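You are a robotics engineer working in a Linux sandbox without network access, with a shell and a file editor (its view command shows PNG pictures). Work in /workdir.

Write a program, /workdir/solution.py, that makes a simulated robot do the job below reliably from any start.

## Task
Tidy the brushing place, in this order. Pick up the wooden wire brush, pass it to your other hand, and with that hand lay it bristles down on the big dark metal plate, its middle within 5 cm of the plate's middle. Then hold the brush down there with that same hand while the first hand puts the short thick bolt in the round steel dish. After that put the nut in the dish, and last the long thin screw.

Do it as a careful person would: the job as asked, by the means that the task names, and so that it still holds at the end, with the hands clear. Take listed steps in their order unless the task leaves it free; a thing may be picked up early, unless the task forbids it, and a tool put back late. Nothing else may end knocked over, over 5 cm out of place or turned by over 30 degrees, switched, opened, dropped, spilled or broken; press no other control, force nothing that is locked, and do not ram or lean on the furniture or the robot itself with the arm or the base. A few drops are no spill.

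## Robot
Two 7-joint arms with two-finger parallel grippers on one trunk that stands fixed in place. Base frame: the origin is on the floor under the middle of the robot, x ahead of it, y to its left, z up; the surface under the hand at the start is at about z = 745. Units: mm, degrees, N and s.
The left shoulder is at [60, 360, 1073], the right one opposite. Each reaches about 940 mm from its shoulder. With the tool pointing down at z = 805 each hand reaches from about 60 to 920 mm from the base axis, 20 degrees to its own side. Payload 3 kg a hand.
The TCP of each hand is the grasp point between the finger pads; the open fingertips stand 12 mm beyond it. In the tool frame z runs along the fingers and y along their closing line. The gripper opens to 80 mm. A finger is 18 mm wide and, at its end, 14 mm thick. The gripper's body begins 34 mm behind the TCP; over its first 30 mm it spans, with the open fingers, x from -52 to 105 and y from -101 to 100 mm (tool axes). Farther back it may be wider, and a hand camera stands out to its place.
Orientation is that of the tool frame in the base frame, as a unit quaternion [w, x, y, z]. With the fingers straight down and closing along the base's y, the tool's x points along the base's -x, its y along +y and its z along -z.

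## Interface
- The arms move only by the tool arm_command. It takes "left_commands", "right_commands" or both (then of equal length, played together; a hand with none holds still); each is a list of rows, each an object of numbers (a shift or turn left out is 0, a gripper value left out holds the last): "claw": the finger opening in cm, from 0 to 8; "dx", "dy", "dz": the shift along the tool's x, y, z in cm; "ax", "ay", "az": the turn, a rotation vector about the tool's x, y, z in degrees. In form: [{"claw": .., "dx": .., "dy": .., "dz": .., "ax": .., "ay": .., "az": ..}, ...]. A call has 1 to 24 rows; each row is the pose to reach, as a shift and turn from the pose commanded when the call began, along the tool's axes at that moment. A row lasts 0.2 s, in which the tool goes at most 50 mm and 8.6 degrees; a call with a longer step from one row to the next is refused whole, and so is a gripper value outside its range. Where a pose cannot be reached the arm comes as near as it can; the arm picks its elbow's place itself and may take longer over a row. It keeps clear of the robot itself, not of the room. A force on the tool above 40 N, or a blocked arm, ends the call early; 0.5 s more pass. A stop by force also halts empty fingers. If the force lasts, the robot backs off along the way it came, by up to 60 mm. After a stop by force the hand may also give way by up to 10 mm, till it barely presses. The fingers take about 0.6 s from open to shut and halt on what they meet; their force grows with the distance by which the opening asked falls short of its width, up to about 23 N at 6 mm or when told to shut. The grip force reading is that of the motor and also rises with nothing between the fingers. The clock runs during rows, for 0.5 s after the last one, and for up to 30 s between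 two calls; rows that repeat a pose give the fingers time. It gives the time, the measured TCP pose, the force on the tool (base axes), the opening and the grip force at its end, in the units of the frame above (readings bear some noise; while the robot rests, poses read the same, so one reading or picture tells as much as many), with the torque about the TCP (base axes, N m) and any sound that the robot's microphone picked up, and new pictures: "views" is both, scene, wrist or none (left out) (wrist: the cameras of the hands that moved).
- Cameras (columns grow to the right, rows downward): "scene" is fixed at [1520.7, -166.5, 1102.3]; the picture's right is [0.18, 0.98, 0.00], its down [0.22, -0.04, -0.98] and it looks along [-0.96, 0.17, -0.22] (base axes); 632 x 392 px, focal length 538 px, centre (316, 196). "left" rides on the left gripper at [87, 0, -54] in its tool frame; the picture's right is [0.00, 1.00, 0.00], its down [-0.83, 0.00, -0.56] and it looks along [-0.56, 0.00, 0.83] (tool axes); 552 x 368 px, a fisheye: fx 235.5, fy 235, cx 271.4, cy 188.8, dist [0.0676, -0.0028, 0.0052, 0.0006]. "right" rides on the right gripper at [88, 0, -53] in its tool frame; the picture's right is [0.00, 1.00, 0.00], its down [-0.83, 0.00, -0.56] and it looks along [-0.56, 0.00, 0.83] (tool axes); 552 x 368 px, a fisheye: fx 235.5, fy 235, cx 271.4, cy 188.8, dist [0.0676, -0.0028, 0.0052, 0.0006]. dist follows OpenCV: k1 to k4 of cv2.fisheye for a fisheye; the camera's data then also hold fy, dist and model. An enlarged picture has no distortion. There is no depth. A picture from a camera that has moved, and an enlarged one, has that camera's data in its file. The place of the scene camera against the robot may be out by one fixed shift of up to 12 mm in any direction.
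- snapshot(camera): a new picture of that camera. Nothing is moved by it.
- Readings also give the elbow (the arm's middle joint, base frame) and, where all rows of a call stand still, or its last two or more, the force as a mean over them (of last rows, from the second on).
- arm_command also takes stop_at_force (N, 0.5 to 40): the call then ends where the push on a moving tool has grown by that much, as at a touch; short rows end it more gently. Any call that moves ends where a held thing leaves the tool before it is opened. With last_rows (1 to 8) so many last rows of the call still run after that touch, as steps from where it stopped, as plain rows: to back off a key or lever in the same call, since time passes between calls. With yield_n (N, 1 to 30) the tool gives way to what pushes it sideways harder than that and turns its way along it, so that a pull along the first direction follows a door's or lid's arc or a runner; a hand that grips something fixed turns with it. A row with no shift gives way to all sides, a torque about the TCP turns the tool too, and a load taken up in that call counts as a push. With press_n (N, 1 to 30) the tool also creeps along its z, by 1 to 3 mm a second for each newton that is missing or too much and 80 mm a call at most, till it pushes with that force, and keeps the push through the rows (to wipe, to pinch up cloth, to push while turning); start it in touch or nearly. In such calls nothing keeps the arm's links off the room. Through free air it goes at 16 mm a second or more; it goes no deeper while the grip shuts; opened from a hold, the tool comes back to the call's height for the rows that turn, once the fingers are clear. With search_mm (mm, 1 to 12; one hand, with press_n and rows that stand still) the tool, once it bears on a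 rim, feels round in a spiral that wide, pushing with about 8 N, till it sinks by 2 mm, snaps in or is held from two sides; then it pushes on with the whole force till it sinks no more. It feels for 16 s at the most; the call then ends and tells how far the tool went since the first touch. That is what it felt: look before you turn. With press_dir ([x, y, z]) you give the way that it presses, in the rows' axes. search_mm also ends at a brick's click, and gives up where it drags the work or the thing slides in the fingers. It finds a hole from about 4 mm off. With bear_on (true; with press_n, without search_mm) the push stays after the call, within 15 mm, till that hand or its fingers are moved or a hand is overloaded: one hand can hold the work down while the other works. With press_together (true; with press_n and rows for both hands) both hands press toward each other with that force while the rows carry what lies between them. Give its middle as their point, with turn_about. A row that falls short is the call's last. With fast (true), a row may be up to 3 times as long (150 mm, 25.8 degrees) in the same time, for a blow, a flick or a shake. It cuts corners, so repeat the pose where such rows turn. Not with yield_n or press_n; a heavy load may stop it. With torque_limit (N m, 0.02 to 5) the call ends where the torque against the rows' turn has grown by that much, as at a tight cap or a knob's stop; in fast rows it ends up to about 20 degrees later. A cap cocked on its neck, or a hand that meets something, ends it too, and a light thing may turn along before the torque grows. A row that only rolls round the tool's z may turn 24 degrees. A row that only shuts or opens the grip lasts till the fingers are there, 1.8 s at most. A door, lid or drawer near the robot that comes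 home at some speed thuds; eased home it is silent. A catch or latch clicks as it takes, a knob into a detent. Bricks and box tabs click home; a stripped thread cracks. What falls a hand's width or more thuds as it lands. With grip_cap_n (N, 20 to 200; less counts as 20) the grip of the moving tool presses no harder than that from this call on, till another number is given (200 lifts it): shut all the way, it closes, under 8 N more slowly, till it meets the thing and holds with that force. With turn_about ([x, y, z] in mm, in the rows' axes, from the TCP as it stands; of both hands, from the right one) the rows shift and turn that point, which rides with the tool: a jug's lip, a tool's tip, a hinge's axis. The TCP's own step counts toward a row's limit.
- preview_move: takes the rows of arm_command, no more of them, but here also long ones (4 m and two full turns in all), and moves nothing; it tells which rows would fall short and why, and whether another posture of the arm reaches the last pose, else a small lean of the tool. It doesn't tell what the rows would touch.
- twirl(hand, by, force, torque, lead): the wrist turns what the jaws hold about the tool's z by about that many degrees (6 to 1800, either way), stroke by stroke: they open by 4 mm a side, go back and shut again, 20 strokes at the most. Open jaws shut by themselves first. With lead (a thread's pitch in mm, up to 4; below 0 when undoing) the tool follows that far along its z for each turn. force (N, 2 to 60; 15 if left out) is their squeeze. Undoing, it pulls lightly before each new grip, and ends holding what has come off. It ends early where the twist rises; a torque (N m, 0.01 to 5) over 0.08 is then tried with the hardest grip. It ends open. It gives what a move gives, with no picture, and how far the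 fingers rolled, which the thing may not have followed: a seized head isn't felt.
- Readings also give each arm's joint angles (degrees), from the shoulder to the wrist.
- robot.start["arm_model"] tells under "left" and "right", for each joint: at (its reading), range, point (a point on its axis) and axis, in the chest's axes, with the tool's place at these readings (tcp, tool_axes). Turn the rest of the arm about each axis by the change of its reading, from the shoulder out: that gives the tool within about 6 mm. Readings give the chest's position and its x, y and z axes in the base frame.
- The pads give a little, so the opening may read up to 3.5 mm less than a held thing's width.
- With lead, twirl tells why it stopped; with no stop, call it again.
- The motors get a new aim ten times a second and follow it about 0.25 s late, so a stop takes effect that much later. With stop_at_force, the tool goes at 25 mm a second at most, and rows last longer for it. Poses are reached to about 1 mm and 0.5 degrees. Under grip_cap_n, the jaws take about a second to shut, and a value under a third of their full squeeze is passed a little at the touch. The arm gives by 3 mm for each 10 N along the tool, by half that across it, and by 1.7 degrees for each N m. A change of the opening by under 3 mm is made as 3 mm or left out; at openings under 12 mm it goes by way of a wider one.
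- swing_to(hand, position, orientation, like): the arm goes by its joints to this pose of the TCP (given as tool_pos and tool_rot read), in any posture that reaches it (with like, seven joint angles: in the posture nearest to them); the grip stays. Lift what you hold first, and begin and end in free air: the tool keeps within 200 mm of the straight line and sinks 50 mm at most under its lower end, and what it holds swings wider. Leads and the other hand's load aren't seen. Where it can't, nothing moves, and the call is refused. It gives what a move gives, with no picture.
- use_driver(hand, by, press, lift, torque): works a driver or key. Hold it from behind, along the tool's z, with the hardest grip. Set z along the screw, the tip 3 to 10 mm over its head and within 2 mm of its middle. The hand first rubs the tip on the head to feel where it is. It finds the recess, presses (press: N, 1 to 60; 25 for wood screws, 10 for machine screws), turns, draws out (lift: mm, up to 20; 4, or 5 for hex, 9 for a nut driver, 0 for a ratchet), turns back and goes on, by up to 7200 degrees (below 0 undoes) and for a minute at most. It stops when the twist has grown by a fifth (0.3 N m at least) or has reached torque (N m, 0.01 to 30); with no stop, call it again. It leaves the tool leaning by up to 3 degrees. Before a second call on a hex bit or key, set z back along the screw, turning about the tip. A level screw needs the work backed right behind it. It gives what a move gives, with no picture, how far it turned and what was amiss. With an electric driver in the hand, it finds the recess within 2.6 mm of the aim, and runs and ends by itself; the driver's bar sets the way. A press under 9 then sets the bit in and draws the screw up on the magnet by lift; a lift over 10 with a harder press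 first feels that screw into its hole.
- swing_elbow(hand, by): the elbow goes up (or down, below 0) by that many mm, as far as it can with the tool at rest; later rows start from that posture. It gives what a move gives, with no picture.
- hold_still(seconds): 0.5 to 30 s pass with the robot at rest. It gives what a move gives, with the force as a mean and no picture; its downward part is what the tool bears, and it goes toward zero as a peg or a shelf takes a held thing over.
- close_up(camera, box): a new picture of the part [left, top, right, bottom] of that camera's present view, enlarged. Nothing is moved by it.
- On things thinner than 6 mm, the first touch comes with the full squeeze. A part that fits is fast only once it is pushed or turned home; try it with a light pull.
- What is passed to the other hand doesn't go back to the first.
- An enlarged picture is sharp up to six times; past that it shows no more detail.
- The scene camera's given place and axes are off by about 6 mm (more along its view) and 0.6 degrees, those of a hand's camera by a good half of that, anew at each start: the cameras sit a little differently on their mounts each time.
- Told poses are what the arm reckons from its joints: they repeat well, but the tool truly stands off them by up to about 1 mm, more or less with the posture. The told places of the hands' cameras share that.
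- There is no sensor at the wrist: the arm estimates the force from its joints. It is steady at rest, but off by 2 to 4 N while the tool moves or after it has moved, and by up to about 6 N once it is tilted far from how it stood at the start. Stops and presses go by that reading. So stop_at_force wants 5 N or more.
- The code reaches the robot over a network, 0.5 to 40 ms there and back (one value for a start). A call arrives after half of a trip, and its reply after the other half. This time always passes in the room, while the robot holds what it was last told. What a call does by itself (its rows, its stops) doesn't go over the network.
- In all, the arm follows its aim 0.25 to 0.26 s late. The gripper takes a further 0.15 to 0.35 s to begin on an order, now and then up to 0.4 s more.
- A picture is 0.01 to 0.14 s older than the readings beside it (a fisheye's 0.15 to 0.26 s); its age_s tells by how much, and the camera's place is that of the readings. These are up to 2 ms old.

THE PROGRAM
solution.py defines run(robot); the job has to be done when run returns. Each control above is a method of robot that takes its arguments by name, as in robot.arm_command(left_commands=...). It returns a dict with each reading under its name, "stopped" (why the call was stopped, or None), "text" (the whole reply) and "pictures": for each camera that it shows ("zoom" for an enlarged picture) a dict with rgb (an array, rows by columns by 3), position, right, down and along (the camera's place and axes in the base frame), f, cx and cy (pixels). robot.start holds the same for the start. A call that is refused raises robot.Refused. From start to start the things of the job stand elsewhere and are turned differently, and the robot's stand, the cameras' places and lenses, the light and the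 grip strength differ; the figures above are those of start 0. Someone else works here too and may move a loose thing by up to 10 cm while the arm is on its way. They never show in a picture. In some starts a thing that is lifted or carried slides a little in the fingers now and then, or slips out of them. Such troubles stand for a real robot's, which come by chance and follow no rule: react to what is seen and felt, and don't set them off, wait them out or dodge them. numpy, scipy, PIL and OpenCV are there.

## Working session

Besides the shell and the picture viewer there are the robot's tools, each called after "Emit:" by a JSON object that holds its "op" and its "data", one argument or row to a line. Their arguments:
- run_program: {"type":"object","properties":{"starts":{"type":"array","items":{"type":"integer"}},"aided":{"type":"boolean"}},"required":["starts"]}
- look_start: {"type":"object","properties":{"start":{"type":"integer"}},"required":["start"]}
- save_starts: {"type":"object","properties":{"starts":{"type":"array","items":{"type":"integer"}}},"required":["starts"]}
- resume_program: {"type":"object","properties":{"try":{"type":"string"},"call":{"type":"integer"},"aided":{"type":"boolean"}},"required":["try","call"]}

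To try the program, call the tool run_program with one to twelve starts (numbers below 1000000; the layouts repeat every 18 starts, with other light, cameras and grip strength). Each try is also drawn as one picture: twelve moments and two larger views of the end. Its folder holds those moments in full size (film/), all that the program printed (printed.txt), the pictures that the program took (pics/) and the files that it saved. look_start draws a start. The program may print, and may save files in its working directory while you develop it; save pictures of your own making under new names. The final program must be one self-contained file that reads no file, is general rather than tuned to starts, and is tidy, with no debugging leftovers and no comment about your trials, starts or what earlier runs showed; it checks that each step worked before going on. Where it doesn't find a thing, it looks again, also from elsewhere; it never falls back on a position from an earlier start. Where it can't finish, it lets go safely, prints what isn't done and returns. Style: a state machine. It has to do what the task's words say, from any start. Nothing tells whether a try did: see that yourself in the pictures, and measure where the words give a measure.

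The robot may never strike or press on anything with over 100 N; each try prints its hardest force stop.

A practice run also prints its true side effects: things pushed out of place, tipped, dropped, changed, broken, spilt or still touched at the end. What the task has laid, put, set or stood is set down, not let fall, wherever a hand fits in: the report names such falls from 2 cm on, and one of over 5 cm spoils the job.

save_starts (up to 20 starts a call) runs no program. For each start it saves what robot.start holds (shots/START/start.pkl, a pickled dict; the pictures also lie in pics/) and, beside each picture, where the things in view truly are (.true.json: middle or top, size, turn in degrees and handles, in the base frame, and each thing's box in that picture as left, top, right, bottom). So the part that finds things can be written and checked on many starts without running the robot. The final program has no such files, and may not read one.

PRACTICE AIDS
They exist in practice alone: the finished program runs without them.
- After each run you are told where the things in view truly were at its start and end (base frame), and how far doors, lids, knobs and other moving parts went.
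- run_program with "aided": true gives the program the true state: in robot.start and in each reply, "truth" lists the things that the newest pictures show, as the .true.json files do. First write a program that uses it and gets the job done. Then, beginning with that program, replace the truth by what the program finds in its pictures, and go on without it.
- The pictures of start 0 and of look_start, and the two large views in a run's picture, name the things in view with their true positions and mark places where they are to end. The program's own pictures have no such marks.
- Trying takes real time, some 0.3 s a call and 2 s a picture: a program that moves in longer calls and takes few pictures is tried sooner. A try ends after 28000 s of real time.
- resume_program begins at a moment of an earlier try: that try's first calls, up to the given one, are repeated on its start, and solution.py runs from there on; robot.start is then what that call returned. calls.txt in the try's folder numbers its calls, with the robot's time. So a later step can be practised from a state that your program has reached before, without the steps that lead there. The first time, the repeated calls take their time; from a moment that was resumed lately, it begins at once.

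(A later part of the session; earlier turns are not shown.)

Emit:
{"op": "run_program", "data": {
  "starts": [0,1,4,5,8,10],
  "aided": true
}}

```text
start 0: the program ran to its end; ended at 103 s after 58 calls; force stops 1, the hardest at 49 N; side effects: none; picture: runs/005_start0/film.png
truly, at the start (base frame, mm): wire brush middle [671.0, 36.0, 765.0], turned 22.0 degrees; cast plate middle [539.0, 383.0, 753.0], turned 103.0 degrees; short bolt middle [622.0, -70.0, 750.0], turned -90.0 degrees; steel parts dish middle [748.0, -241.0, 766.0], turned 138.0 degrees; steel nut middle [408.0, -300.0, 748.0], turned 65.0 degrees; 75 mm screw middle [538.0, -130.0, 749.0], turned -90.0 degrees
truly, at the end (base frame, mm): wire brush middle [542.0, 382.0, 781.0], turned 121.0 degrees; cast plate middle [539.0, 383.0, 753.0], turned 103.0 degrees; short bolt middle [738.0, -273.0, 764.0], turned -79.0 degrees; steel parts dish middle [747.0, -241.0, 766.0], turned 138.0 degrees; steel nut middle [729.0, -216.0, 762.0], turned 68.0 degrees; 75 mm screw middle [724.0, -245.0, 763.0], turned -80.0 degrees; grease brush middle [850.0, 530.0, 753.0], turned -90.0 degrees
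e on the tool changed by as much as was asked; the commanded pose now lies on the row's line, as far along as the tool got None
grip right 22.2 22.1 0.0 82.6 None
TR in 84.5 steel nut [730.0, -217.0, 762.0] 69.0 0 None | R [728.6, -243.9, 890.6] 79.9 L [510.0, 434.1, 959.5] 0.0 None None
TR dish 84.5 steel parts dish [748.0, -241.0, 766.0] 138.0 0 None | R [728.6, -243.9, 890.6] 79.9 L [510.0, 434.1, 959.5] 0.0 None None
TR hover 86.5 75 mm screw [538.0, -130.0, 749.0] -90.0 92 None | R [537.7, -130.0, 876.8] 79.9 L [509.6, 434.2, 959.5] 0.0 None None
TR pre 88.2 75 mm screw [538.0, -130.0, 749.0] -90.0 92 None | R [537.8, -130.2, 792.2] 32.0 L [509.7, 434.1, 959.6] 0.0 None None
move right [ 538. -130.  754.] err [0.6 0.4 3.8] 0.0 stopped in row 2 (right hand): the force on the tool changed by as much as was asked; the commanded pose now lies on the row's line, as far along as the tool got F [-1.1, 0.9, 3.0] T [-0.02, 0.03, 0.05] w 32.0 [-1.2, 35.1, 23.1, 126.8, -34.0, 24.2, 49.9]
stopped in row 2 (right hand): the force on the tool changed by as much as was asked; the commanded pose now lies on the row's line, as far along as the tool got
grip right 0 4.1 23.1 92.9 None
TR grip 92.9 75 mm screw [538.0, -130.0, 749.0] -90.0 92 None | R [538.7, -129.6, 759.0] 4.1 L [509.7, 434.1, 959.5] 0.0 None None
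TR lift 94.2 75 mm screw [537.0, -131.0, 796.0] -90.0 92 None | R [537.6, -130.7, 806.3] 4.1 L [509.9, 434.1, 959.4] 0.0 None None
dish lean 0
TR over 96.6 75 mm screw [723.0, -245.0, 798.0] -80.0 91 None | R [724.3, -244.1, 809.0] 4.1 L [509.7, 434.1, 959.6] 0.0 None None
move right [ 723.4 -245.3  757. ] err [ 0.7  1.3 16.6] 0.0 stopped in row 2 (right hand): the force on the tool changed by as much as was asked; the commanded pose now lies on the row's line, as far along as the tool got F [2.6, -0.7, 1.0] T [0.04, 0.29, 0.06] w 4.1 [-12.5, 50.0, 25.0, 95.0, -28.9, 41.3, 16.7]
TR down 98.9 75 mm screw [723.0, -245.0, 764.0] -80.0 92 None | R [724.1, -244.0, 773.6] 4.1 L [509.8, 434.1, 959.5] 0.0 stopped in row 2 (right hand): the force on the tool changed by as much as was asked; the commanded pose now lies on the row's line, as far along as the tool got None
grip right 14.1 14.3 0.1 100.3 None
TR in 102.9 75 mm screw [724.0, -245.0, 763.0] -80.0 92 None | R [728.6, -243.4, 889.8] 79.6 L [509.8, 434.0, 959.5] 0.0 None None
TR dish 102.9 steel parts dish [747.0, -241.0, 766.0] 138.0 0 None | R [728.6, -243.4, 889.8] 79.6 L [509.8, 434.0, 959.5] 0.0 None None

start 1: the program ran to its end; ended at 19 s after 9 calls; force stops 0; side effects: none; picture: runs/005_start1/film.png
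truly, at the start (base frame, mm): wire brush middle [851.0, -149.0, 765.0], turned -124.0 degrees; cast plate middle [545.0, 257.0, 753.0], turned 73.0 degrees; short bolt middle [622.0, -220.0, 750.0], turned -90.0 degrees; steel parts dish middle [761.0, -492.0, 766.0], turned 24.0 degrees; 75 mm screw middle [538.0, -280.0, 749.0], turned -90.0 degrees
truly, at the end (base frame, mm): wire brush middle [847.0, -156.0, 765.0], turned -125.0 degrees; cast plate middle [545.0, 257.0, 753.0], turned 73.0 degrees; short bolt middle [622.0, -220.0, 750.0], turned -90.0 degrees; steel parts dish middle [761.0, -492.0, 766.0], turned 24.0 degrees; 75 mm screw middle [538.0, -280.0, 749.0], turned -90.0 degrees
plan True 18 0
TR hover 7.2 wire brush [851.0, -149.0, 765.0] -124.0 0 [[893.0, -86.0, 778.0]] | R [779.1, -253.7, 927.8] 80.0 L [479.7, 299.3, 1099.8] 80.0 None None
TR pre 8.5 wire brush [851.0, -149.0, 765.0] -124.0 0 [[893.0, -86.0, 778.0]] | R [783.8, -250.1, 820.6] 56.1 L [479.8, 299.1, 1099.8] 80.0 None None
grip right 0 29.4 34.0 12.3 None
TR grip 12.3 wire brush [851.0, -149.0, 765.0] -124.0 0 [[894.0, -86.0, 778.0]] | R [790.4, -238.5, 778.5] 29.4 L [479.8, 299.1, 1099.7] 80.0 None None
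move right [ 790.6 -238.5  823. ] err [ 0.4 -0.4  0.1] 0.3 stopped in row 3 (right hand): the held thing left the tool; the commanded pose is now the measured one F [-1.4, 0.3, -0.9] T [-0.02, -0.03, 0.18] w 0.0 [-0.8, 47.9, 10.4, 88.8, 11.1, 32.9, -59.3]
TR lift 13.4 wire brush [847.0, -156.0, 765.0] -125.0 0 [[891.0, -94.0, 778.0]] | R [791.0, -238.9, 823.1] 0.0 L [480.0, 299.1, 1099.7] 80.0 stopped in row 3 (right hand): the held thing left the tool; the commanded pose is now the measured one None
TR carried 16.4 wire brush [847.0, -156.0, 765.0] -125.0 0 [[891.0, -94.0, 778.0]] | R [599.5, -20.3, 824.6] 0.0 L [480.0, 298.9, 1099.7] 80.0 None None
LOST None []
TRUTH [('wire brush', [847.0, -156.0, 765.0], -125.0, 0), ('short bolt', [622.0, -220.0, 750.0], -90.0, 94), ('steel parts dish', [761.0, -492.0, 766.0], 24.0, 0), ('75 mm screw', [538.0, -280.0, 749.0], -90.0, 92)]

start 4: the program ran to its end; ended at 102 s after 58 calls; force stops 1, the hardest at 40 N; side effects: none; picture: runs/005_start4/film.png
truly, at the start (base frame, mm): wire brush middle [845.0, -71.0, 765.0], turned 4.0 degrees; cast plate middle [557.0, 252.0, 753.0], turned 21.0 degrees; short bolt middle [622.0, -220.0, 750.0], turned -90.0 degrees; steel parts dish middle [839.0, -267.0, 766.0], turned -68.0 degrees; steel nut middle [480.0, -144.0, 748.0], turned -157.0 degrees; 75 mm screw middle [538.0, -280.0, 749.0], turned -90.0 degrees; grease brush middle [850.0, 380.0, 753.0], turned -90.0 degrees
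truly, at the end (base frame, mm): wire brush middle [563.0, 256.0, 781.0], turned 121.0 degrees; cast plate middle [557.0, 252.0, 753.0], turned 21.0 degrees; short bolt middle [827.0, -297.0, 764.0], turned -84.0 degrees; steel parts dish middle [838.0, -267.0, 766.0], turned -68.0 degrees; steel nut middle [821.0, -239.0, 762.0], turned -151.0 degrees; 75 mm screw middle [815.0, -269.0, 763.0], turned -83.0 degrees; grease brush middle [850.0, 380.0, 753.0], turned -90.0 degrees
 the tool changed by as much as was asked; the commanded pose now lies on the row's line, as far along as the tool got None
grip right 23.6 23.4 0.0 81.2 None
TR in 83.8 steel nut [821.0, -241.0, 762.0] -151.0 0 None | R [819.0, -269.1, 890.8] 79.4 L [532.0, 307.2, 958.0] 0.0 None None
TR dish 83.8 steel parts dish [839.0, -267.0, 766.0] -68.0 0 None | R [819.0, -269.1, 890.8] 79.4 L [532.0, 307.2, 958.0] 0.0 None None
TR hover 86.1 75 mm screw [538.0, -280.0, 749.0] -90.0 92 None | R [538.3, -280.2, 877.3] 79.4 L [532.3, 307.0, 957.9] 0.0 None None
TR pre 87.7 75 mm screw [538.0, -280.0, 749.0] -90.0 92 None | R [537.7, -279.2, 792.1] 31.5 L [532.0, 307.2, 958.0] 0.0 None None
move right [ 538. -280.  754.] err [-0.9  0.1  3.3] 0.1 stopped in row 2 (right hand): the force on the tool passed its limit at 40 N (the readings are from after the stop); the commanded pose is now the measured one F [1.8, -2.4, 0.5] T [0.02, 0.1, -0.04] w 31.5 [-14.2, 29.8, 18.7, 136.3, -31.4, 17.8, 32.6]
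stopped in row 2 (right hand): the force on the tool passed its limit at 40 N (the readings are from after the stop); the commanded pose is now the measured one
grip right 0 3.8 40.2 92.4 None
TR grip 92.4 75 mm screw [538.0, -280.0, 749.0] -90.0 92 None | R [537.4, -279.9, 758.3] 3.8 L [532.0, 307.1, 958.0] 0.0 None None
TR lift 93.7 75 mm screw [538.0, -280.0, 797.0] -90.0 92 None | R [537.5, -280.2, 806.7] 3.8 L [532.2, 307.0, 957.9] 0.0 None None
dish lean 0
TR over 96.7 75 mm screw [815.0, -270.0, 799.0] -83.0 92 None | R [814.7, -269.6, 808.6] 3.8 L [531.9, 307.0, 958.1] 0.0 None None
move right [ 814.2 -270.   757. ] err [-0.2  1.1 17.4] 0.2 stopped in row 2 (right hand): the force on the tool changed by as much as was asked; the commanded pose now lies on the row's line, as far along as the tool got F [1.7, -1.2, -0.6] T [0.19, 0.22, -0.31] w 3.8 [-6.6, 64.0, 21.0, 65.4, -23.6, 54.7, 10.2]
TR down 98.9 75 mm screw [814.0, -269.0, 765.0] -83.0 92 None | R [814.0, -268.9, 774.4] 3.8 L [532.1, 307.1, 958.0] 0.0 stopped in row 2 (right hand): the force on the tool changed by as much as was asked; the commanded pose now lies on the row's line, as far along as the tool got None
grip right 13.8 14.0 0.1 100.4 None
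TR in 102.5 75 mm screw [815.0, -269.0, 763.0] -83.0 92 None | R [818.2, -269.4, 889.5] 79.8 L [532.2, 307.0, 957.9] 0.0 None None
TR dish 102.5 steel parts dish [838.0, -267.0, 766.0] -68.0 0 None | R [818.2, -269.4, 889.5] 79.8 L [532.2, 307.0, 957.9] 0.0 None None

start 5: the program ran to its end; ended at 103 s after 58 calls; force stops 0; side effects: none; picture: runs/005_start5/film.png
truly, at the start (base frame, mm): wire brush middle [737.0, 35.0, 765.0], turned 5.0 degrees; cast plate middle [566.0, 348.0, 753.0], turned 98.0 degrees; short bolt middle [622.0, -120.0, 750.0], turned -90.0 degrees; steel parts dish middle [809.0, -319.0, 766.0], turned 45.0 degrees; steel nut middle [570.0, -130.0, 748.0], turned -179.0 degrees; 75 mm screw middle [538.0, -180.0, 749.0], turned -90.0 degrees
truly, at the end (base frame, mm): wire brush middle [565.0, 346.0, 781.0], turned 119.0 degrees; cast plate middle [566.0, 348.0, 753.0], turned 98.0 degrees; short bolt middle [796.0, -348.0, 764.0], turned -86.0 degrees; steel parts dish middle [809.0, -319.0, 766.0], turned 45.0 degrees; steel nut middle [793.0, -291.0, 762.0], turned -176.0 degrees; 75 mm screw middle [786.0, -320.0, 763.0], turned -86.0 degrees; grease brush middle [850.0, 480.0, 753.0], turned -90.0 degrees
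orce on the tool changed by as much as was asked; the commanded pose now lies on the row's line, as far along as the tool got None
grip right 22.1 22.1 0.1 82.3 None
TR in 85.0 steel nut [794.0, -291.0, 762.0] -176.0 0 None | R [788.6, -319.6, 890.2] 80.0 L [534.7, 398.7, 958.5] 0.0 None None
TR dish 85.0 steel parts dish [809.0, -319.0, 766.0] 45.0 0 None | R [788.6, -319.6, 890.2] 80.0 L [534.7, 398.7, 958.5] 0.0 None None
TR hover 87.3 75 mm screw [538.0, -180.0, 749.0] -90.0 92 None | R [538.3, -179.2, 877.6] 80.0 L [534.8, 398.6, 958.4] 0.0 None None
TR pre 88.4 75 mm screw [538.0, -180.0, 749.0] -90.0 92 None | R [537.2, -179.9, 790.9] 31.9 L [534.6, 398.6, 958.6] 0.0 None None
move right [ 538. -180.  754.] err [0.4 0.8 3.5] 0.0 stopped in row 2 (right hand): the force on the tool changed by as much as was asked; the commanded pose now lies on the row's line, as far along as the tool got F [0.6, -0.9, 0.9] T [0.03, -0.05, 0.1] w 31.9 [-6.6, 33.2, 22.7, 130.8, -35.1, 21.5, 46.1]
stopped in row 2 (right hand): the force on the tool changed by as much as was asked; the commanded pose now lies on the row's line, as far along as the tool got
grip right 0 4.0 32.8 93.1 None
TR grip 93.1 75 mm screw [538.0, -180.0, 749.0] -90.0 92 None | R [538.4, -180.2, 758.4] 4.0 L [534.7, 398.7, 958.5] 0.0 None None
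TR lift 94.4 75 mm screw [538.0, -180.0, 797.0] -90.0 92 None | R [538.3, -180.0, 806.8] 4.0 L [534.8, 398.7, 958.4] 0.0 None None
dish lean 0
TR over 97.4 75 mm screw [783.0, -320.0, 799.0] -87.0 92 None | R [783.8, -320.3, 808.3] 4.0 L [534.6, 398.7, 958.6] 0.0 None None
move right [ 784.  -320.4  757. ] err [ 1.1  0.5 18.8] 0.0 stopped in row 2 (right hand): the force on the tool changed by as much as was asked; the commanded pose now lies on the row's line, as far along as the tool got F [1.4, 0.1, 0.5] T [0.0, 0.08, 0.09] w 4.0 [-14.3, 57.5, 23.0, 78.8, -25.8, 48.9, 13.0]
TR down 99.6 75 mm screw [784.0, -320.0, 766.0] -87.0 93 None | R [785.1, -319.9, 775.8] 4.0 L [534.6, 398.7, 958.6] 0.0 stopped in row 2 (right hand): the force on the tool changed by as much as was asked; the commanded pose now lies on the row's line, as far along as the tool got None
grip right 14.0 14.0 0.2 101.1 None
TR in 103.5 75 mm screw [786.0, -320.0, 763.0] -86.0 92 None | R [789.2, -319.7, 890.6] 80.0 L [534.7, 398.6, 958.5] 0.0 None None
TR dish 103.5 steel parts dish [809.0, -319.0, 766.0] 45.0 0 None | R [789.2, -319.7, 890.6] 80.0 L [534.7, 398.6, 958.5] 0.0 None None

start 8: the program ran to its end; ended at 110 s after 60 calls; force stops 0; side effects: none; picture: runs/005_start8/film.png
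truly, at the start (base frame, mm): wire brush middle [583.0, -40.0, 765.0], turned -11.0 degrees; cast plate middle [875.0, 187.0, 753.0], turned 180.0 degrees; short bolt middle [672.0, -120.0, 750.0], turned -90.0 degrees; steel parts dish middle [814.0, -398.0, 766.0], turned -60.0 degrees; steel nut middle [494.0, -144.0, 748.0], turned 67.0 degrees; 75 mm screw middle [588.0, -180.0, 749.0], turned -90.0 degrees
truly, at the end (base frame, mm): wire brush middle [878.0, 187.0, 781.0], turned 168.0 degrees; cast plate middle [875.0, 187.0, 753.0], turned 180.0 degrees; short bolt middle [797.0, -426.0, 764.0], turned -93.0 degrees; steel parts dish middle [813.0, -398.0, 766.0], turned -60.0 degrees; steel nut middle [800.0, -369.0, 762.0], turned 54.0 degrees; 75 mm screw middle [789.0, -397.0, 763.0], turned -93.0 degrees; grease brush middle [900.0, 480.0, 753.0], turned -90.0 degrees
e
TR dish 87.3 steel parts dish [814.0, -398.0, 766.0] -60.0 0 None | R [794.5, -397.0, 890.5] 79.9 L [817.7, 200.5, 955.5] 0.0 None None
TR hover 89.6 75 mm screw [588.0, -180.0, 749.0] -90.0 92 None | R [587.8, -179.9, 877.2] 79.9 L [817.7, 200.6, 955.2] 0.0 None None
TR pre 91.2 75 mm screw [491.0, -158.0, 749.0] -90.0 92 None | R [587.7, -179.9, 792.3] 32.3 L [817.8, 200.5, 955.7] 0.0 None None
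MOVED at pre
TR hover 92.6 75 mm screw [491.0, -158.0, 749.0] -90.0 92 None | R [490.8, -158.3, 876.2] 79.9 L [817.8, 200.7, 955.3] 0.0 None None
TR pre 93.7 75 mm screw [491.0, -158.0, 749.0] -90.0 92 None | R [491.1, -157.9, 792.2] 32.3 L [817.6, 200.4, 955.7] 0.0 None None
move right [ 491. -158.  754.] err [-0.3 -0.2  3. ] 0.1 stopped in row 2 (right hand): the force on the tool changed by as much as was asked; the commanded pose now lies on the row's line, as far along as the tool got F [-0.9, -1.0, 1.5] T [-0.03, -0.07, -0.02] w 32.3 [-12.8, 32.8, 30.5, 136.1, -48.3, 21.3, 59.7]
stopped in row 2 (right hand): the force on the tool changed by as much as was asked; the commanded pose now lies on the row's line, as far along as the tool got
grip right 0 4.1 32.6 98.3 None
TR grip 98.3 75 mm screw [491.0, -158.0, 749.0] -90.0 92 None | R [490.6, -158.4, 758.1] 4.1 L [817.7, 200.5, 955.6] 0.0 None None
TR lift 99.6 75 mm screw [491.0, -158.0, 797.0] -90.0 92 None | R [491.2, -157.6, 806.9] 4.1 L [817.8, 200.5, 955.4] 0.0 None None
dish lean 0
TR over 103.5 75 mm screw [789.0, -397.0, 800.0] -93.0 92 None | R [789.5, -396.7, 809.1] 4.1 L [817.8, 200.4, 955.6] 0.0 None None
move right [ 789.  -396.7  757. ] err [ 0.9  0.  14.7] 0.1 stopped in row 2 (right hand): the force on the tool changed by as much as was asked; the commanded pose now lies on the row's line, as far along as the tool got F [0.8, 0.4, 0.9] T [-0.12, -0.09, 0.14] w 4.1 [-24.5, 60.9, 29.6, 76.2, -33.5, 51.5, 16.3]
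TR down 106.0 75 mm screw [790.0, -397.0, 763.0] -93.0 92 None | R [789.9, -396.7, 771.7] 4.1 L [817.7, 200.5, 955.6] 0.0 stopped in row 2 (right hand): the force on the tool changed by as much as was asked; the commanded pose now lies on the row's line, as far along as the tool got None
grip right 14.1 13.9 0.1 107.5 None
TR in 110.0 75 mm screw [789.0, -397.0, 763.0] -93.0 92 None | R [793.9, -396.7, 890.5] 79.9 L [817.8, 200.3, 955.6] 0.0 None None
TR dish 110.0 steel parts dish [813.0, -398.0, 766.0] -60.0 0 None | R [793.9, -396.7, 890.5] 79.9 L [817.8, 200.3, 955.6] 0.0 None None

start 10: the program ran to its end; ended at 105 s after 58 calls; force stops 1, the hardest at 40 N; side effects: none; picture: runs/005_start10/film.png
truly, at the start (base frame, mm): wire brush middle [838.0, -39.0, 765.0], turned -14.0 degrees; cast plate middle [620.0, 314.0, 753.0], turned -59.0 degrees; short bolt middle [672.0, -170.0, 750.0], turned -90.0 degrees; steel parts dish middle [790.0, -379.0, 766.0], turned -30.0 degrees; steel nut middle [442.0, -377.0, 748.0], turned 84.0 degrees; 75 mm screw middle [588.0, -230.0, 749.0], turned -90.0 degrees
truly, at the end (base frame, mm): wire brush middle [628.0, 316.0, 781.0], turned 120.0 degrees; cast plate middle [620.0, 314.0, 753.0], turned -59.0 degrees; short bolt middle [774.0, -407.0, 764.0], turned -90.0 degrees; steel parts dish middle [789.0, -379.0, 766.0], turned -30.0 degrees; steel nut middle [776.0, -350.0, 762.0], turned 60.0 degrees; 75 mm screw middle [766.0, -375.0, 763.0], turned -90.0 degrees; grease brush middle [900.0, 430.0, 753.0], turned -90.0 degrees
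he tool changed by as much as was asked; the commanded pose now lies on the row's line, as far along as the tool got None
grip right 22.2 22.2 0.1 84.4 None
TR in 87.1 steel nut [777.0, -350.0, 762.0] 60.0 0 None | R [770.3, -378.0, 890.1] 79.5 L [596.2, 367.7, 958.2] 0.0 None None
TR dish 87.1 steel parts dish [790.0, -379.0, 766.0] -30.0 0 None | R [770.3, -378.0, 890.1] 79.5 L [596.2, 367.7, 958.2] 0.0 None None
TR hover 89.0 75 mm screw [588.0, -230.0, 749.0] -90.0 92 None | R [588.1, -229.6, 877.7] 79.5 L [596.0, 368.1, 958.1] 0.0 None None
TR pre 90.7 75 mm screw [588.0, -230.0, 749.0] -90.0 92 None | R [587.4, -229.7, 791.9] 32.0 L [596.1, 367.9, 958.2] 0.0 None None
move right [ 588. -230.  754.] err [1.1 0.4 3.7] 0.1 stopped in row 2 (right hand): the force on the tool changed by as much as was asked; the commanded pose now lies on the row's line, as far along as the tool got F [-2.8, -1.5, 1.2] T [0.31, -0.43, 0.03] w 32.0 [-9.1, 35.7, 20.0, 124.3, -28.7, 24.7, 34.2]
stopped in row 2 (right hand): the force on the tool changed by as much as was asked; the commanded pose now lies on the row's line, as far along as the tool got
grip right 0 4.2 24.5 95.2 None
TR grip 95.2 75 mm screw [588.0, -230.0, 749.0] -90.0 92 None | R [589.2, -229.6, 758.6] 4.2 L [596.1, 367.9, 958.2] 0.0 None None
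TR lift 96.5 75 mm screw [586.0, -230.0, 797.0] -90.0 92 None | R [587.4, -230.2, 806.7] 4.2 L [596.1, 367.9, 958.1] 0.0 None None
dish lean 0
TR over 99.1 75 mm screw [763.0, -378.0, 798.0] -91.0 91 None | R [765.1, -378.0, 808.3] 4.2 L [595.9, 368.0, 958.3] 0.0 None None
move right [ 765.  -378.3  757. ] err [ 0.4  0.6 18.9] 0.0 stopped in row 2 (right hand): the force on the tool changed by as much as was asked; the commanded pose now lies on the row's line, as far along as the tool got F [-0.7, -0.8, -0.4] T [0.41, -0.18, -0.02] w 4.2 [-17.9, 53.1, 19.9, 85.9, -22.4, 45.0, 11.9]
TR down 101.3 75 mm screw [764.0, -378.0, 766.0] -90.0 93 None | R [765.4, -377.7, 775.9] 4.2 L [596.1, 367.9, 958.2] 0.0 stopped in row 2 (right hand): the force on the tool changed by as much as was asked; the commanded pose now lies on the row's line, as far along as the tool got None
grip right 14.2 14.2 0.1 102.6 None
TR in 105.1 75 mm screw [766.0, -375.0, 763.0] -90.0 92 None | R [769.7, -378.7, 890.1] 80.0 L [596.1, 368.0, 958.2] 0.0 None None
TR dish 105.1 steel parts dish [789.0, -379.0, 766.0] -30.0 0 None | R [769.7, -378.7, 890.1] 80.0 L [596.1, 368.0, 958.2] 0.0 None None
```

```bash
cd /workdir/runs; for s in 0 4 5 8 10; do echo == $s; grep -E "^plan|PRESS|LF|MOVED|MISSED|TR (grip|lift|carried|released|over|down|laid|held|freed) .*wire" 005_start$s/printed.txt | sed 's/stopped in.*//; s/wire brush//' | cut -c1-170; done | head -64; ls 005_start4/pics | grep png | tr '\n' ' '
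```

```text
== 0
plan False 12 0
TR grip 11.9  [672.0, 35.0, 765.0] 23.0 0 [[601.0, 6.0, 778.0]] | R [679.1, 38.6, 778.4] 29.6 L [479.4, 299.9, 1099.8] 79.9 None None
TR lift 13.0  [671.0, 35.0, 809.0] 23.0 1 [[601.0, 5.0, 822.0]] | R [678.3, 38.9, 822.1] 29.6 L [479.6, 299.9, 1099.7] 79.9 None None
TR carried 16.7  [601.0, -29.0, 812.0] 90.0 4 [[601.0, -104.0, 831.0]] | R [600.7, -19.9, 825.7] 29.6 L [479.4, 299.9, 1099.7] 79.9 None None
TR released 26.9  [601.0, -29.0, 812.0] 90.0 4 [[601.0, -104.0, 830.0]] | R [600.7, -19.7, 825.6] 59.8 L [600.9, 80.5, 824.0] 29.6 None None
TR over 34.4  [541.0, 383.0, 811.0] 120.0 4 [[578.0, 318.0, 829.0]] | R [550.6, -301.0, 998.9] 59.8 L [486.8, 477.4, 823.4] 29.6 None None
TR down 36.2  [540.0, 382.0, 781.0] 120.0 0 [[578.0, 316.0, 794.0]] | R [550.5, -300.9, 999.0] 59.8 L [485.8, 476.3, 801.5] 29.6 
TR laid 37.7  [541.0, 382.0, 781.0] 121.0 0 [[580.0, 317.0, 794.0]] | R [550.6, -300.9, 998.9] 59.8 L [485.7, 476.5, 801.9] 59.5 None None
PRESS [-0.9, -3.3, 10.5] ['chest position: [-0.1, -0.0, 1073.0]', 'chest axes: [[1.0, 0.0, 0.0002], [0.0, 1.0, 0.0001], [-0.0002, -0.0001, 1.0]]']
TR held 45.5  [541.0, 382.0, 781.0] 121.0 0 [[580.0, 317.0, 794.0]] | R [550.4, -301.0, 999.0] 59.8 L [510.1, 432.9, 809.1] 0.0 None None
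LF [1.2, -3.7, 9.8]
TR freed 65.6  [542.0, 382.0, 781.0] 121.0 0 [[581.0, 317.0, 794.0]] | R [728.5, -244.1, 889.7] 79.9 L [509.5, 433.5, 959.6] 0.0 None None
== 4
plan False 16 -10
TR grip 11.7  [845.0, -70.0, 765.0] 4.0 0 [[769.0, -76.0, 778.0]] | R [853.0, -70.0, 777.9] 30.1 L [479.6, 299.4, 1099.7] 80.1 None None
TR lift 13.2  [845.0, -73.0, 810.0] 4.0 10 [[769.0, -76.0, 822.0]] | R [852.7, -70.9, 823.0] 30.1 L [479.7, 299.3, 1099.6] 80.1 None None
TR carried 16.7  [602.0, -29.0, 813.0] 90.0 10 [[600.0, -105.0, 826.0]] | R [600.1, -20.8, 825.7] 30.1 L [479.9, 299.3, 1099.6] 80.1 None None
TR released 26.2  [601.0, -28.0, 812.0] 90.0 10 [[599.0, -104.0, 825.0]] | R [599.9, -20.4, 825.4] 60.2 L [599.6, 79.3, 824.7] 30.1 None None
TR over 32.7  [558.0, 253.0, 811.0] 120.0 11 [[594.0, 186.0, 824.0]] | R [550.8, -300.3, 999.5] 60.2 L [502.3, 345.1, 823.9] 30.1 None None
TR down 34.8  [557.0, 253.0, 783.0] 120.0 10 [[593.0, 186.0, 796.0]] | R [550.7, -300.3, 999.6] 60.2 L [502.5, 345.3, 794.9] 30.1 
TR laid 36.1  [563.0, 256.0, 781.0] 121.0 0 [[602.0, 191.0, 794.0]] | R [550.8, -300.2, 999.6] 60.2 L [502.4, 345.3, 794.9] 59.8 None None
PRESS [-2.2, 2.5, 9.4] ['chest position: [-0.1, 0.0, 1072.9]', 'chest axes: [[1.0, 0.0, 0.0003], [0.0, 1.0, 0.0001], [-0.0003, -0.0001, 1.0]]']
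TR held 44.2  [563.0, 256.0, 781.0] 121.0 0 [[602.0, 191.0, 794.0]] | R [550.5, -300.0, 999.7] 60.2 L [531.4, 307.9, 809.6] 0.0 None None
LF [-0.7, 3.1, 8.9]
TR freed 63.2  [563.0, 256.0, 781.0] 121.0 0 [[602.0, 190.0, 794.0]] | R [820.1, -270.1, 890.2] 80.1 L [531.4, 307.3, 957.7] 0.0 None None
== 5
plan False 12 0
TR grip 13.6  [737.0, 36.0, 765.0] 5.0 0 [[661.0, 29.0, 778.0]] | R [745.6, 36.4, 776.8] 29.8 L [479.9, 299.6, 1099.8] 80.0 None None
TR lift 14.9  [736.0, 35.0, 811.0] 5.0 0 [[660.0, 29.0, 824.0]] | R [744.2, 35.5, 823.4] 29.8 L [480.0, 299.6, 1099.8] 80.0 None None
TR carried 18.4  [601.0, -29.0, 812.0] 90.0 0 [[601.0, -105.0, 825.0]] | R [600.9, -20.5, 824.1] 29.8 L [480.0, 299.5, 1099.7] 80.0 None None
TR released 27.8  [601.0, -29.0, 811.0] 90.0 0 [[600.0, -105.0, 824.0]] | R [600.6, -20.6, 823.7] 59.8 L [600.2, 80.1, 824.4] 29.6 None None
TR over 34.9  [567.0, 347.0, 810.0] 119.0 1 [[604.0, 281.0, 823.0]] | R [550.7, -300.8, 999.2] 59.8 L [513.3, 442.2, 821.7] 29.6 None None
TR down 36.9  [565.0, 346.0, 781.0] 119.0 0 [[602.0, 279.0, 794.0]] | R [550.7, -300.7, 999.1] 59.8 L [512.0, 440.9, 793.4] 29.6 
TR laid 38.5  [565.0, 346.0, 781.0] 119.0 0 [[602.0, 279.0, 794.0]] | R [550.8, -300.8, 999.1] 59.8 L [512.0, 440.9, 793.4] 59.7 None None
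PRESS [-0.5, 1.6, 10.3] ['chest position: [-0.2, -0.0, 1073.1]', 'chest axes: [[1.0, 0.0, 0.0002], [0.0, 1.0, 0.0002], [-0.0002, -0.0002, 1.0]]']
TR held 46.2  [566.0, 346.0, 781.0] 119.0 0 [[603.0, 280.0, 794.0]] | R [550.5, -300.9, 999.2] 59.8 L [537.0, 398.5, 809.1] 0.0 None None
LF [-0.4, 1.4, 10.2]
TR freed 65.7  [565.0, 346.0, 781.0] 119.0 0 [[603.0, 280.0, 794.0]] | R [789.4, -320.0, 889.8] 79.7 L [534.7, 398.7, 958.3] 0.0 None None
== 8
plan False 12 0
TR grip 11.2  [583.0, -40.0, 765.0] -11.0 0 [[508.0, -26.0, 778.0]] | R [591.2, -41.6, 777.7] 29.6 L [480.1, 299.8, 1100.1] 79.9 None None
TR lift 12.5  [582.0, -40.0, 811.0] -11.0 1 [[507.0, -26.0, 825.0]] | R [590.3, -41.5, 822.9] 29.6 L [480.2, 299.8, 1100.0] 79.9 None None
TR carried 16.5  [602.0, -30.0, 812.0] 90.0 0 [[602.0, -106.0, 826.0]] | R [601.1, -20.4, 824.8] 29.6 L [480.2, 299.8, 1100.1] 79.9 None None
TR released 26.1  [601.0, -30.0, 812.0] 91.0 0 [[601.0, -106.0, 825.0]] | R [600.4, -20.1, 825.0] 59.5 L [598.9, 79.7, 824.4] 29.6 None None
TR over 32.8  [878.0, 187.0, 811.0] 168.0 0 [[952.0, 171.0, 824.0]] | R [550.2, -299.7, 998.9] 59.5 L [770.1, 208.5, 823.5] 29.6 None None
TR down 35.0  [877.0, 188.0, 781.0] 168.0 0 [[952.0, 172.0, 794.0]] | R [550.3, -299.8, 998.9] 59.5 L [770.0, 210.0, 793.9] 29.6 
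TR laid 36.5  [877.0, 188.0, 781.0] 168.0 0 [[952.0, 172.0, 794.0]] | R [550.2, -299.8, 998.9] 59.5 L [770.0, 210.0, 793.9] 59.8 None None
PRESS [-1.8, 0.9, 9.8] ['chest position: [-0.6, -0.2, 1073.0]', 'chest axes: [[1.0, 0.0, 0.0004], [0.0, 1.0, 0.0001], [-0.0004, -0.0001, 1.0]]']
TR held 44.3  [878.0, 187.0, 781.0] 168.0 0 [[953.0, 172.0, 794.0]] | R [549.9, -299.8, 999.1] 59.5 L [819.1, 200.0, 808.9] 0.0 None None
LF [-0.8, 0.8, 9.7]
TR freed 66.7  [878.0, 187.0, 781.0] 168.0 0 [[952.0, 172.0, 794.0]] | R [795.0, -397.7, 890.5] 79.9 L [817.6, 200.4, 955.7] 0.0 None None
MOVED at pre
== 10
plan False 16 -12
TR grip 12.4  [838.0, -38.0, 765.0] -14.0 0 [[765.0, -20.0, 778.0]] | R [845.6, -40.7, 777.8] 30.2 L [479.4, 300.0, 1100.2] 80.0 None None
TR lift 13.9  [837.0, -42.0, 810.0] -15.0 12 [[764.0, -20.0, 823.0]] | R [844.6, -41.8, 822.7] 30.2 L [479.5, 300.1, 1100.1] 80.0 None None
TR carried 18.2  [603.0, -29.0, 812.0] 90.0 12 [[600.0, -105.0, 825.0]] | R [601.4, -21.0, 824.6] 30.2 L [479.6, 299.9, 1100.0] 80.0 None None
TR released 28.0  [603.0, -28.0, 812.0] 90.0 12 [[600.0, -104.0, 824.0]] | R [601.2, -20.6, 824.6] 60.2 L [600.3, 80.5, 824.4] 30.5 None None
TR over 34.8  [623.0, 313.0, 811.0] 120.0 12 [[658.0, 246.0, 824.0]] | R [549.3, -299.4, 1000.9] 60.2 L [567.0, 407.2, 822.3] 30.5 None None
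TR down 36.9  [622.0, 313.0, 783.0] 120.0 11 [[657.0, 246.0, 796.0]] | R [549.1, -299.2, 1001.1] 60.2 L [566.6, 407.2, 795.0] 30.5 
TR laid 38.4  [627.0, 316.0, 781.0] 120.0 0 [[665.0, 250.0, 794.0]] | R [549.1, -299.3, 1001.1] 60.2 L [566.6, 407.1, 795.0] 60.5 None None
PRESS [-1.0, -0.8, 9.2] ['chest position: [-0.4, -0.0, 1073.2]', 'chest axes: [[1.0, 0.0, 0.0003], [0.0, 1.0, 0.0001], [-0.0003, -0.0001, 1.0]]']
TR held 45.8  [627.0, 316.0, 781.0] 120.0 0 [[665.0, 250.0, 794.0]] | R [548.9, -299.4, 1001.2] 60.2 L [597.3, 368.3, 809.1] 0.0 None None
000_left.png 000_right.png 000_scene.png 002_right.png 002_scene.png 003_right.png 004_right.png 009_right.png 009_scene.png 010_left.png 011_left.png 017_right.png 017_scene.png 018_left.png 023_left.png 029_right.png 030_right.png 035_right.png 037_right.png 042_right.png 044_right.png 046_right.png 051_right.png 052_right.png 057_right.png 059_right.png 060_right.png 065_right.png 066_right.png 071_right.png 
```

```bash
cd /workdir; cat > dev/mont.py <<'E'
import sys
from PIL import Image
def mont(files,out,cols=3,scale=1.0):
    a=[Image.open(f).convert('RGB') if isinstance(f,str) else Image.fromarray(f) for f in files]
    w=max(i.width for i in a);h=max(i.height for i in a); rows=(len(a)+cols-1)//cols
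    W=Image.new('RGB',(w*cols,h*rows))
    for k,i in enumerate(a): W.paste(i,(w*(k%cols),h*(k//cols)))
    if scale!=1: W=W.resize((int(W.width*scale),int(W.height*scale)),Image.LANCZOS)
    W.save(out)
if __name__=='__main__':
    d=sys.argv[1]; mont([f'{d}/pics/{n}.png' for n in sys.argv[2:]],'/tmp/v.png')
E
python3 dev/mont.py runs/005_start4 003_right 009_right 010_left 011_left 018_left 023_left 046_right 057_right 071_right
```

```text
(no output)
```

View /tmp/v.png

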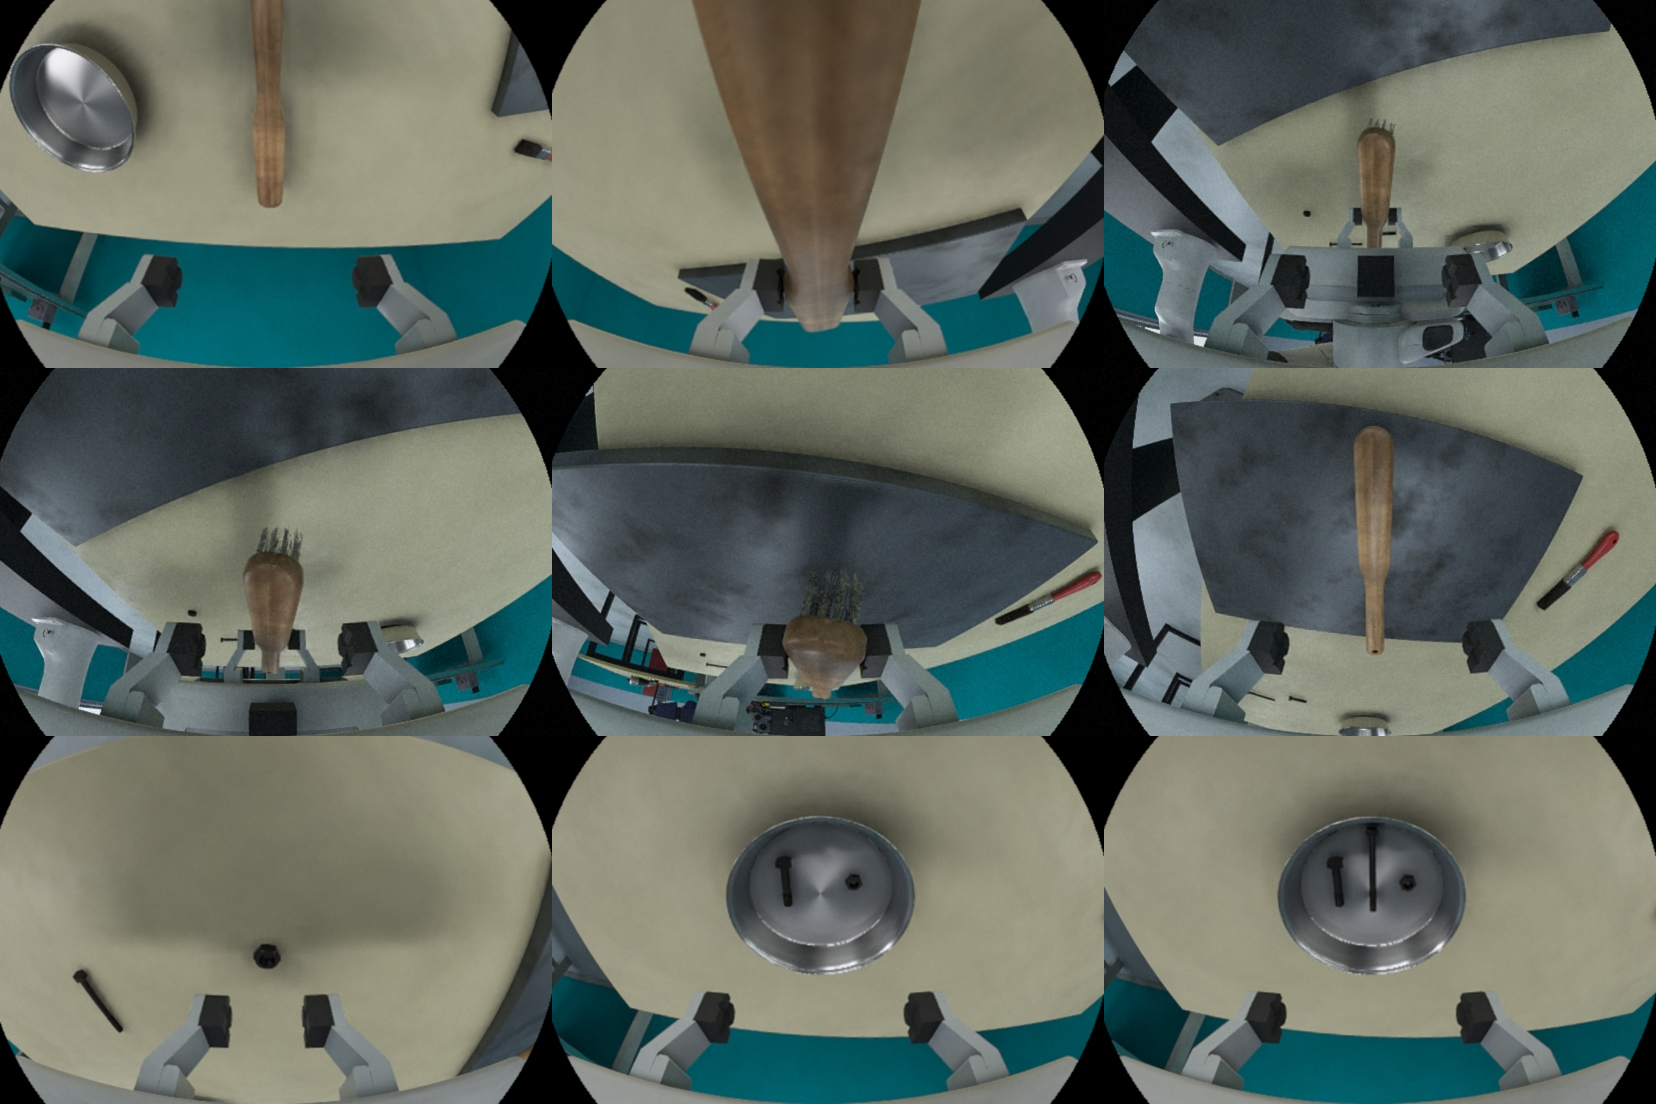

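Emit:
{"op": "save_starts", "data": {
  "starts": [18,19,20,21,22,23,24,25,26,27,28,29,30,31,32,33,34,35,36,37]
}}

```text
shots/18: start.pkl, pics/000_scene.true.json, pics/000_right.true.json, pics/000_left.true.json
shots/19: start.pkl, pics/000_scene.true.json, pics/000_right.true.json, pics/000_left.true.json
shots/20: start.pkl, pics/000_scene.true.json, pics/000_right.true.json, pics/000_left.true.json
shots/21: start.pkl, pics/000_scene.true.json, pics/000_right.true.json, pics/000_left.true.json
shots/22: start.pkl, pics/000_scene.true.json, pics/000_right.true.json, pics/000_left.true.json
shots/23: start.pkl, pics/000_scene.true.json, pics/000_right.true.json, pics/000_left.true.json
shots/24: start.pkl, pics/000_scene.true.json, pics/000_right.true.json, pics/000_left.true.json
shots/25: start.pkl, pics/000_scene.true.json, pics/000_right.true.json, pics/000_left.true.json
shots/26: start.pkl, pics/000_scene.true.json, pics/000_right.true.json, pics/000_left.true.json
shots/27: start.pkl, pics/000_scene.true.json, pics/000_right.true.json, pics/000_left.true.json
shots/28: start.pkl, pics/000_scene.true.json, pics/000_right.true.json, pics/000_left.true.json
shots/29: start.pkl, pics/000_scene.true.json, pics/000_right.true.json, pics/000_left.true.json
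shots/30: start.pkl, pics/000_scene.true.json, pics/000_right.true.json, pics/000_left.true.json
shots/31: start.pkl, pics/000_scene.true.json, pics/000_right.true.json, pics/000_left.true.json
shots/32: start.pkl, pics/000_scene.true.json, pics/000_right.true.json, pics/000_left.true.json
shots/33: start.pkl, pics/000_scene.true.json, pics/000_right.true.json, pics/000_left.true.json
shots/34: start.pkl, pics/000_scene.true.json, pics/000_right.true.json, pics/000_left.true.json
shots/35: start.pkl, pics/000_scene.true.json, pics/000_right.true.json, pics/000_left.true.json
shots/36: start.pkl, pics/000_scene.true.json, pics/000_right.true.json, pics/000_left.true.json
shots/37: start.pkl, pics/000_scene.true.json, pics/000_right.true.json, pics/000_left.true.json
```

Emit:
{"op": "save_starts", "data": {
  "starts": [38,39,40,41,42,43,44,45,46,47,48,49,50,51,52,53,54,55,56,57]
}}

```text
shots/38: start.pkl, pics/000_scene.true.json, pics/000_right.true.json, pics/000_left.true.json
shots/39: start.pkl, pics/000_scene.true.json, pics/000_right.true.json, pics/000_left.true.json
shots/40: start.pkl, pics/000_scene.true.json, pics/000_right.true.json, pics/000_left.true.json
shots/41: start.pkl, pics/000_scene.true.json, pics/000_right.true.json, pics/000_left.true.json
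shots/42: start.pkl, pics/000_scene.true.json, pics/000_right.true.json, pics/000_left.true.json
shots/43: start.pkl, pics/000_scene.true.json, pics/000_right.true.json, pics/000_left.true.json
shots/44: start.pkl, pics/000_scene.true.json, pics/000_right.true.json, pics/000_left.true.json
shots/45: start.pkl, pics/000_scene.true.json, pics/000_right.true.json, pics/000_left.true.json
shots/46: start.pkl, pics/000_scene.true.json, pics/000_right.true.json, pics/000_left.true.json
shots/47: start.pkl, pics/000_scene.true.json, pics/000_right.true.json, pics/000_left.true.json
shots/48: start.pkl, pics/000_scene.true.json, pics/000_right.true.json, pics/000_left.true.json
shots/49: start.pkl, pics/000_scene.true.json, pics/000_right.true.json, pics/000_left.true.json
shots/50: start.pkl, pics/000_scene.true.json, pics/000_right.true.json, pics/000_left.true.json
shots/51: start.pkl, pics/000_scene.true.json, pics/000_right.true.json, pics/000_left.true.json
shots/52: start.pkl, pics/000_scene.true.json, pics/000_right.true.json, pics/000_left.true.json
shots/53: start.pkl, pics/000_scene.true.json, pics/000_right.true.json, pics/000_left.true.json
shots/54: start.pkl, pics/000_scene.true.json, pics/000_right.true.json, pics/000_left.true.json
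shots/55: start.pkl, pics/000_scene.true.json, pics/000_right.true.json, pics/000_left.true.json
shots/56: start.pkl, pics/000_scene.true.json, pics/000_right.true.json, pics/000_left.true.json
shots/57: start.pkl, pics/000_scene.true.json, pics/000_right.true.json, pics/000_left.true.json
```

```bash
cd /workdir; ls runs/005_start4/pics | head -12; cat > dev/cam.py <<'E'
import numpy as np, json, pickle, cv2, math
from PIL import Image
def project(p,P):
    P=np.asarray(P,float)-p['position']; x,y,z=P@p['right'],P@p['down'],P@p['along']
    if 'dist' not in p: return np.stack([p['cx']+p['f']*x/z,p['cy']+p['f']*y/z],-1)
    r=np.hypot(x,y)+1e-9; t=np.arctan2(r,z); k=p['dist']; d=t*(1+k[0]*t**2+k[1]*t**4+k[2]*t**6+k[3]*t**8)/r
    return np.stack([p['cx']+p['f']*x*d,p['cy']+p['fy']*y*d],-1)
def shot(s):
    d=pickle.load(open(f'/workdir/shots/{s}/start.pkl','rb')); th={}
    for c in ['scene','left','right']:
        for t in json.load(open(f'/workdir/shots/{s}/pics/000_{c}.true.json'))['things']: th[t['name']]=t
    return d,th
def load(path):
    p=json.load(open(path+'.json')); p={k:(np.array(v) if isinstance(v,list) else v) for k,v in p.items()}
    p['rgb']=np.array(Image.open(path+'.png').convert('RGB')); return p
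def unit(a): return np.array([math.cos(math.radians(a)),math.sin(math.radians(a)),0])
E
cat > dev/col.py <<'E'
from cam import *
res={}
def samp(p,P):
    q=project(p,P); ok=(q[:,0]>60)&(q[:,0]<490)&(q[:,1]>5)&(q[:,1]<240)
    im=cv2.GaussianBlur(p['rgb'].astype(np.float32),(0,0),0.8)
    v=im[q[ok,1].round().astype(int),q[ok,0].round().astype(int)]+4
    return np.stack([np.log(v[:,0]/v[:,1]),np.log(v[:,2]/v[:,1]),np.log(v.mean(1))],1)
rng=np.random.default_rng(0); refs=[]
for s in range(58):
    d,th=shot(s)
    for c in ['left','right']:
        p=d['pictures'][c]
        T=np.c_[rng.uniform(480,950,600),rng.uniform(-480,0,600),np.full(600,745)]
        v=samp(p,T)
        if len(v)<20: continue
        ref=np.median(v,0); refs.append(ref)
        res.setdefault('table',[]).append(v-ref)
        b=th['wire brush']; P=np.array(b['centre'])+[0,0,17]+np.outer(rng.uniform(-100,120,100),unit(b['yaw'])); res.setdefault('wood',[]).append(samp(p,P)-ref)
        b=th['cast plate']; P=np.array(b['centre'])+[0,0,8]+np.outer(rng.uniform(-200,200,200),unit(b['yaw']))+np.outer(rng.uniform(-130,130,200),unit(b['yaw']+90)); res.setdefault('plate',[]).append(samp(p,P)-ref)
        b=th['steel parts dish']; P=np.array(b['centre'])+[0,0,21]+np.c_[rng.uniform(-48,48,(100,2)),np.zeros(100)]; res.setdefault('dish',[]).append(samp(p,P)-ref)
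        P=np.c_[rng.uniform(500,900,100),rng.uniform(-900,-720,100),np.full(100,745)]; res.setdefault('floor',[]).append(samp(p,P)-ref)
np.set_printoptions(precision=2,suppress=True)
print('ref',np.percentile(refs,[0,50,100],axis=0).T)
for k,v in res.items():
    v=np.vstack(v); print(k,len(v)); print(np.percentile(v,[1,5,10,25,50,75,90,95,99],axis=0).T)
E
cd dev; python3 col.py
```

```text
000_left.json
000_left.png
000_right.json
000_right.png
000_scene.json
000_scene.png
002_right.json
002_right.png
002_scene.json
002_scene.png
003_right.json
003_right.png
ref [[-0.08  0.01  0.1 ]
 [-0.24 -0.17 -0.11]
 [ 4.72  5.04  5.24]]
table 42340
[[-0.08 -0.02 -0.01 -0.    0.    0.    0.01  0.02  0.2 ]
 [-0.15 -0.03 -0.02 -0.01  0.    0.01  0.02  0.06  0.21]
 [-0.87 -0.51 -0.34 -0.06  0.    0.02  0.04  0.06  0.09]]
wood 8018
[[ 0.07  0.13  0.15  0.17  0.19  0.21  0.22  0.23  0.24]
 [-0.2  -0.18 -0.17 -0.16 -0.14 -0.11 -0.07 -0.04 -0.01]
 [-0.54 -0.47 -0.43 -0.35 -0.27 -0.22 -0.18 -0.14 -0.04]]
plate 10598
[[-0.15 -0.13 -0.13 -0.12 -0.11 -0.09 -0.08 -0.08 -0.07]
 [ 0.19  0.2   0.2   0.21  0.22  0.23  0.24  0.25  0.26]
 [-1.01 -0.93 -0.9  -0.83 -0.72 -0.59 -0.45 -0.37 -0.19]]
dish 3684
[[-0.1  -0.09 -0.08 -0.07 -0.05 -0.03 -0.02 -0.02 -0.01]
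 [ 0.13  0.15  0.16  0.17  0.18  0.2   0.21  0.22  0.23]
 [-0.91 -0.74 -0.62 -0.49 -0.39 -0.23 -0.03  0.2   0.5 ]]
floor 2878
[[-0.16 -0.15 -0.14 -0.13 -0.12 -0.1  -0.09 -0.08 -0.07]
 [ 0.12  0.13  0.14  0.19  0.2   0.21  0.22  0.22  0.23]
 [-0.73 -0.7  -0.68 -0.64 -0.58 -0.5  -0.41 -0.35 -0.29]]
```

```bash
cd /workdir/dev; python3 -c "
from cam import *; from mont import mont
ims=[]
for s,c in [(3,'right'),(5,'left'),(8,'left'),(11,'left'),(13,'left'),(17,'left'),(1,'right'),(6,'right')]:
    d,th=shot(s); r=d['pictures'][c]['rgb']; print(np.abs(r.astype(int)-np.array(Image.open(f'../shots/{s}/pics/000_{c}.png'))).max(), r[150,200],d[c+'_grip_width'])
    ims.append(cv2.resize(np.hstack([r[235:325,125:215],r[235:325,330:420]]),None,fx=4,fy=4,interpolation=cv2.INTER_CUBIC))
mont(ims,'/tmp/v.png',cols=2,scale=0.75)
"
```

```text
0 [108 105 104] 80.2
0 [152 124  89] 80.0
0 [175 176 151] 79.9
0 [174 166 136] 79.9
0 [188 187 161] 80.0
0 [146 148 126] 80.1
0 [166 173 150] 80.0
0 [139 139 120] 80.0
```

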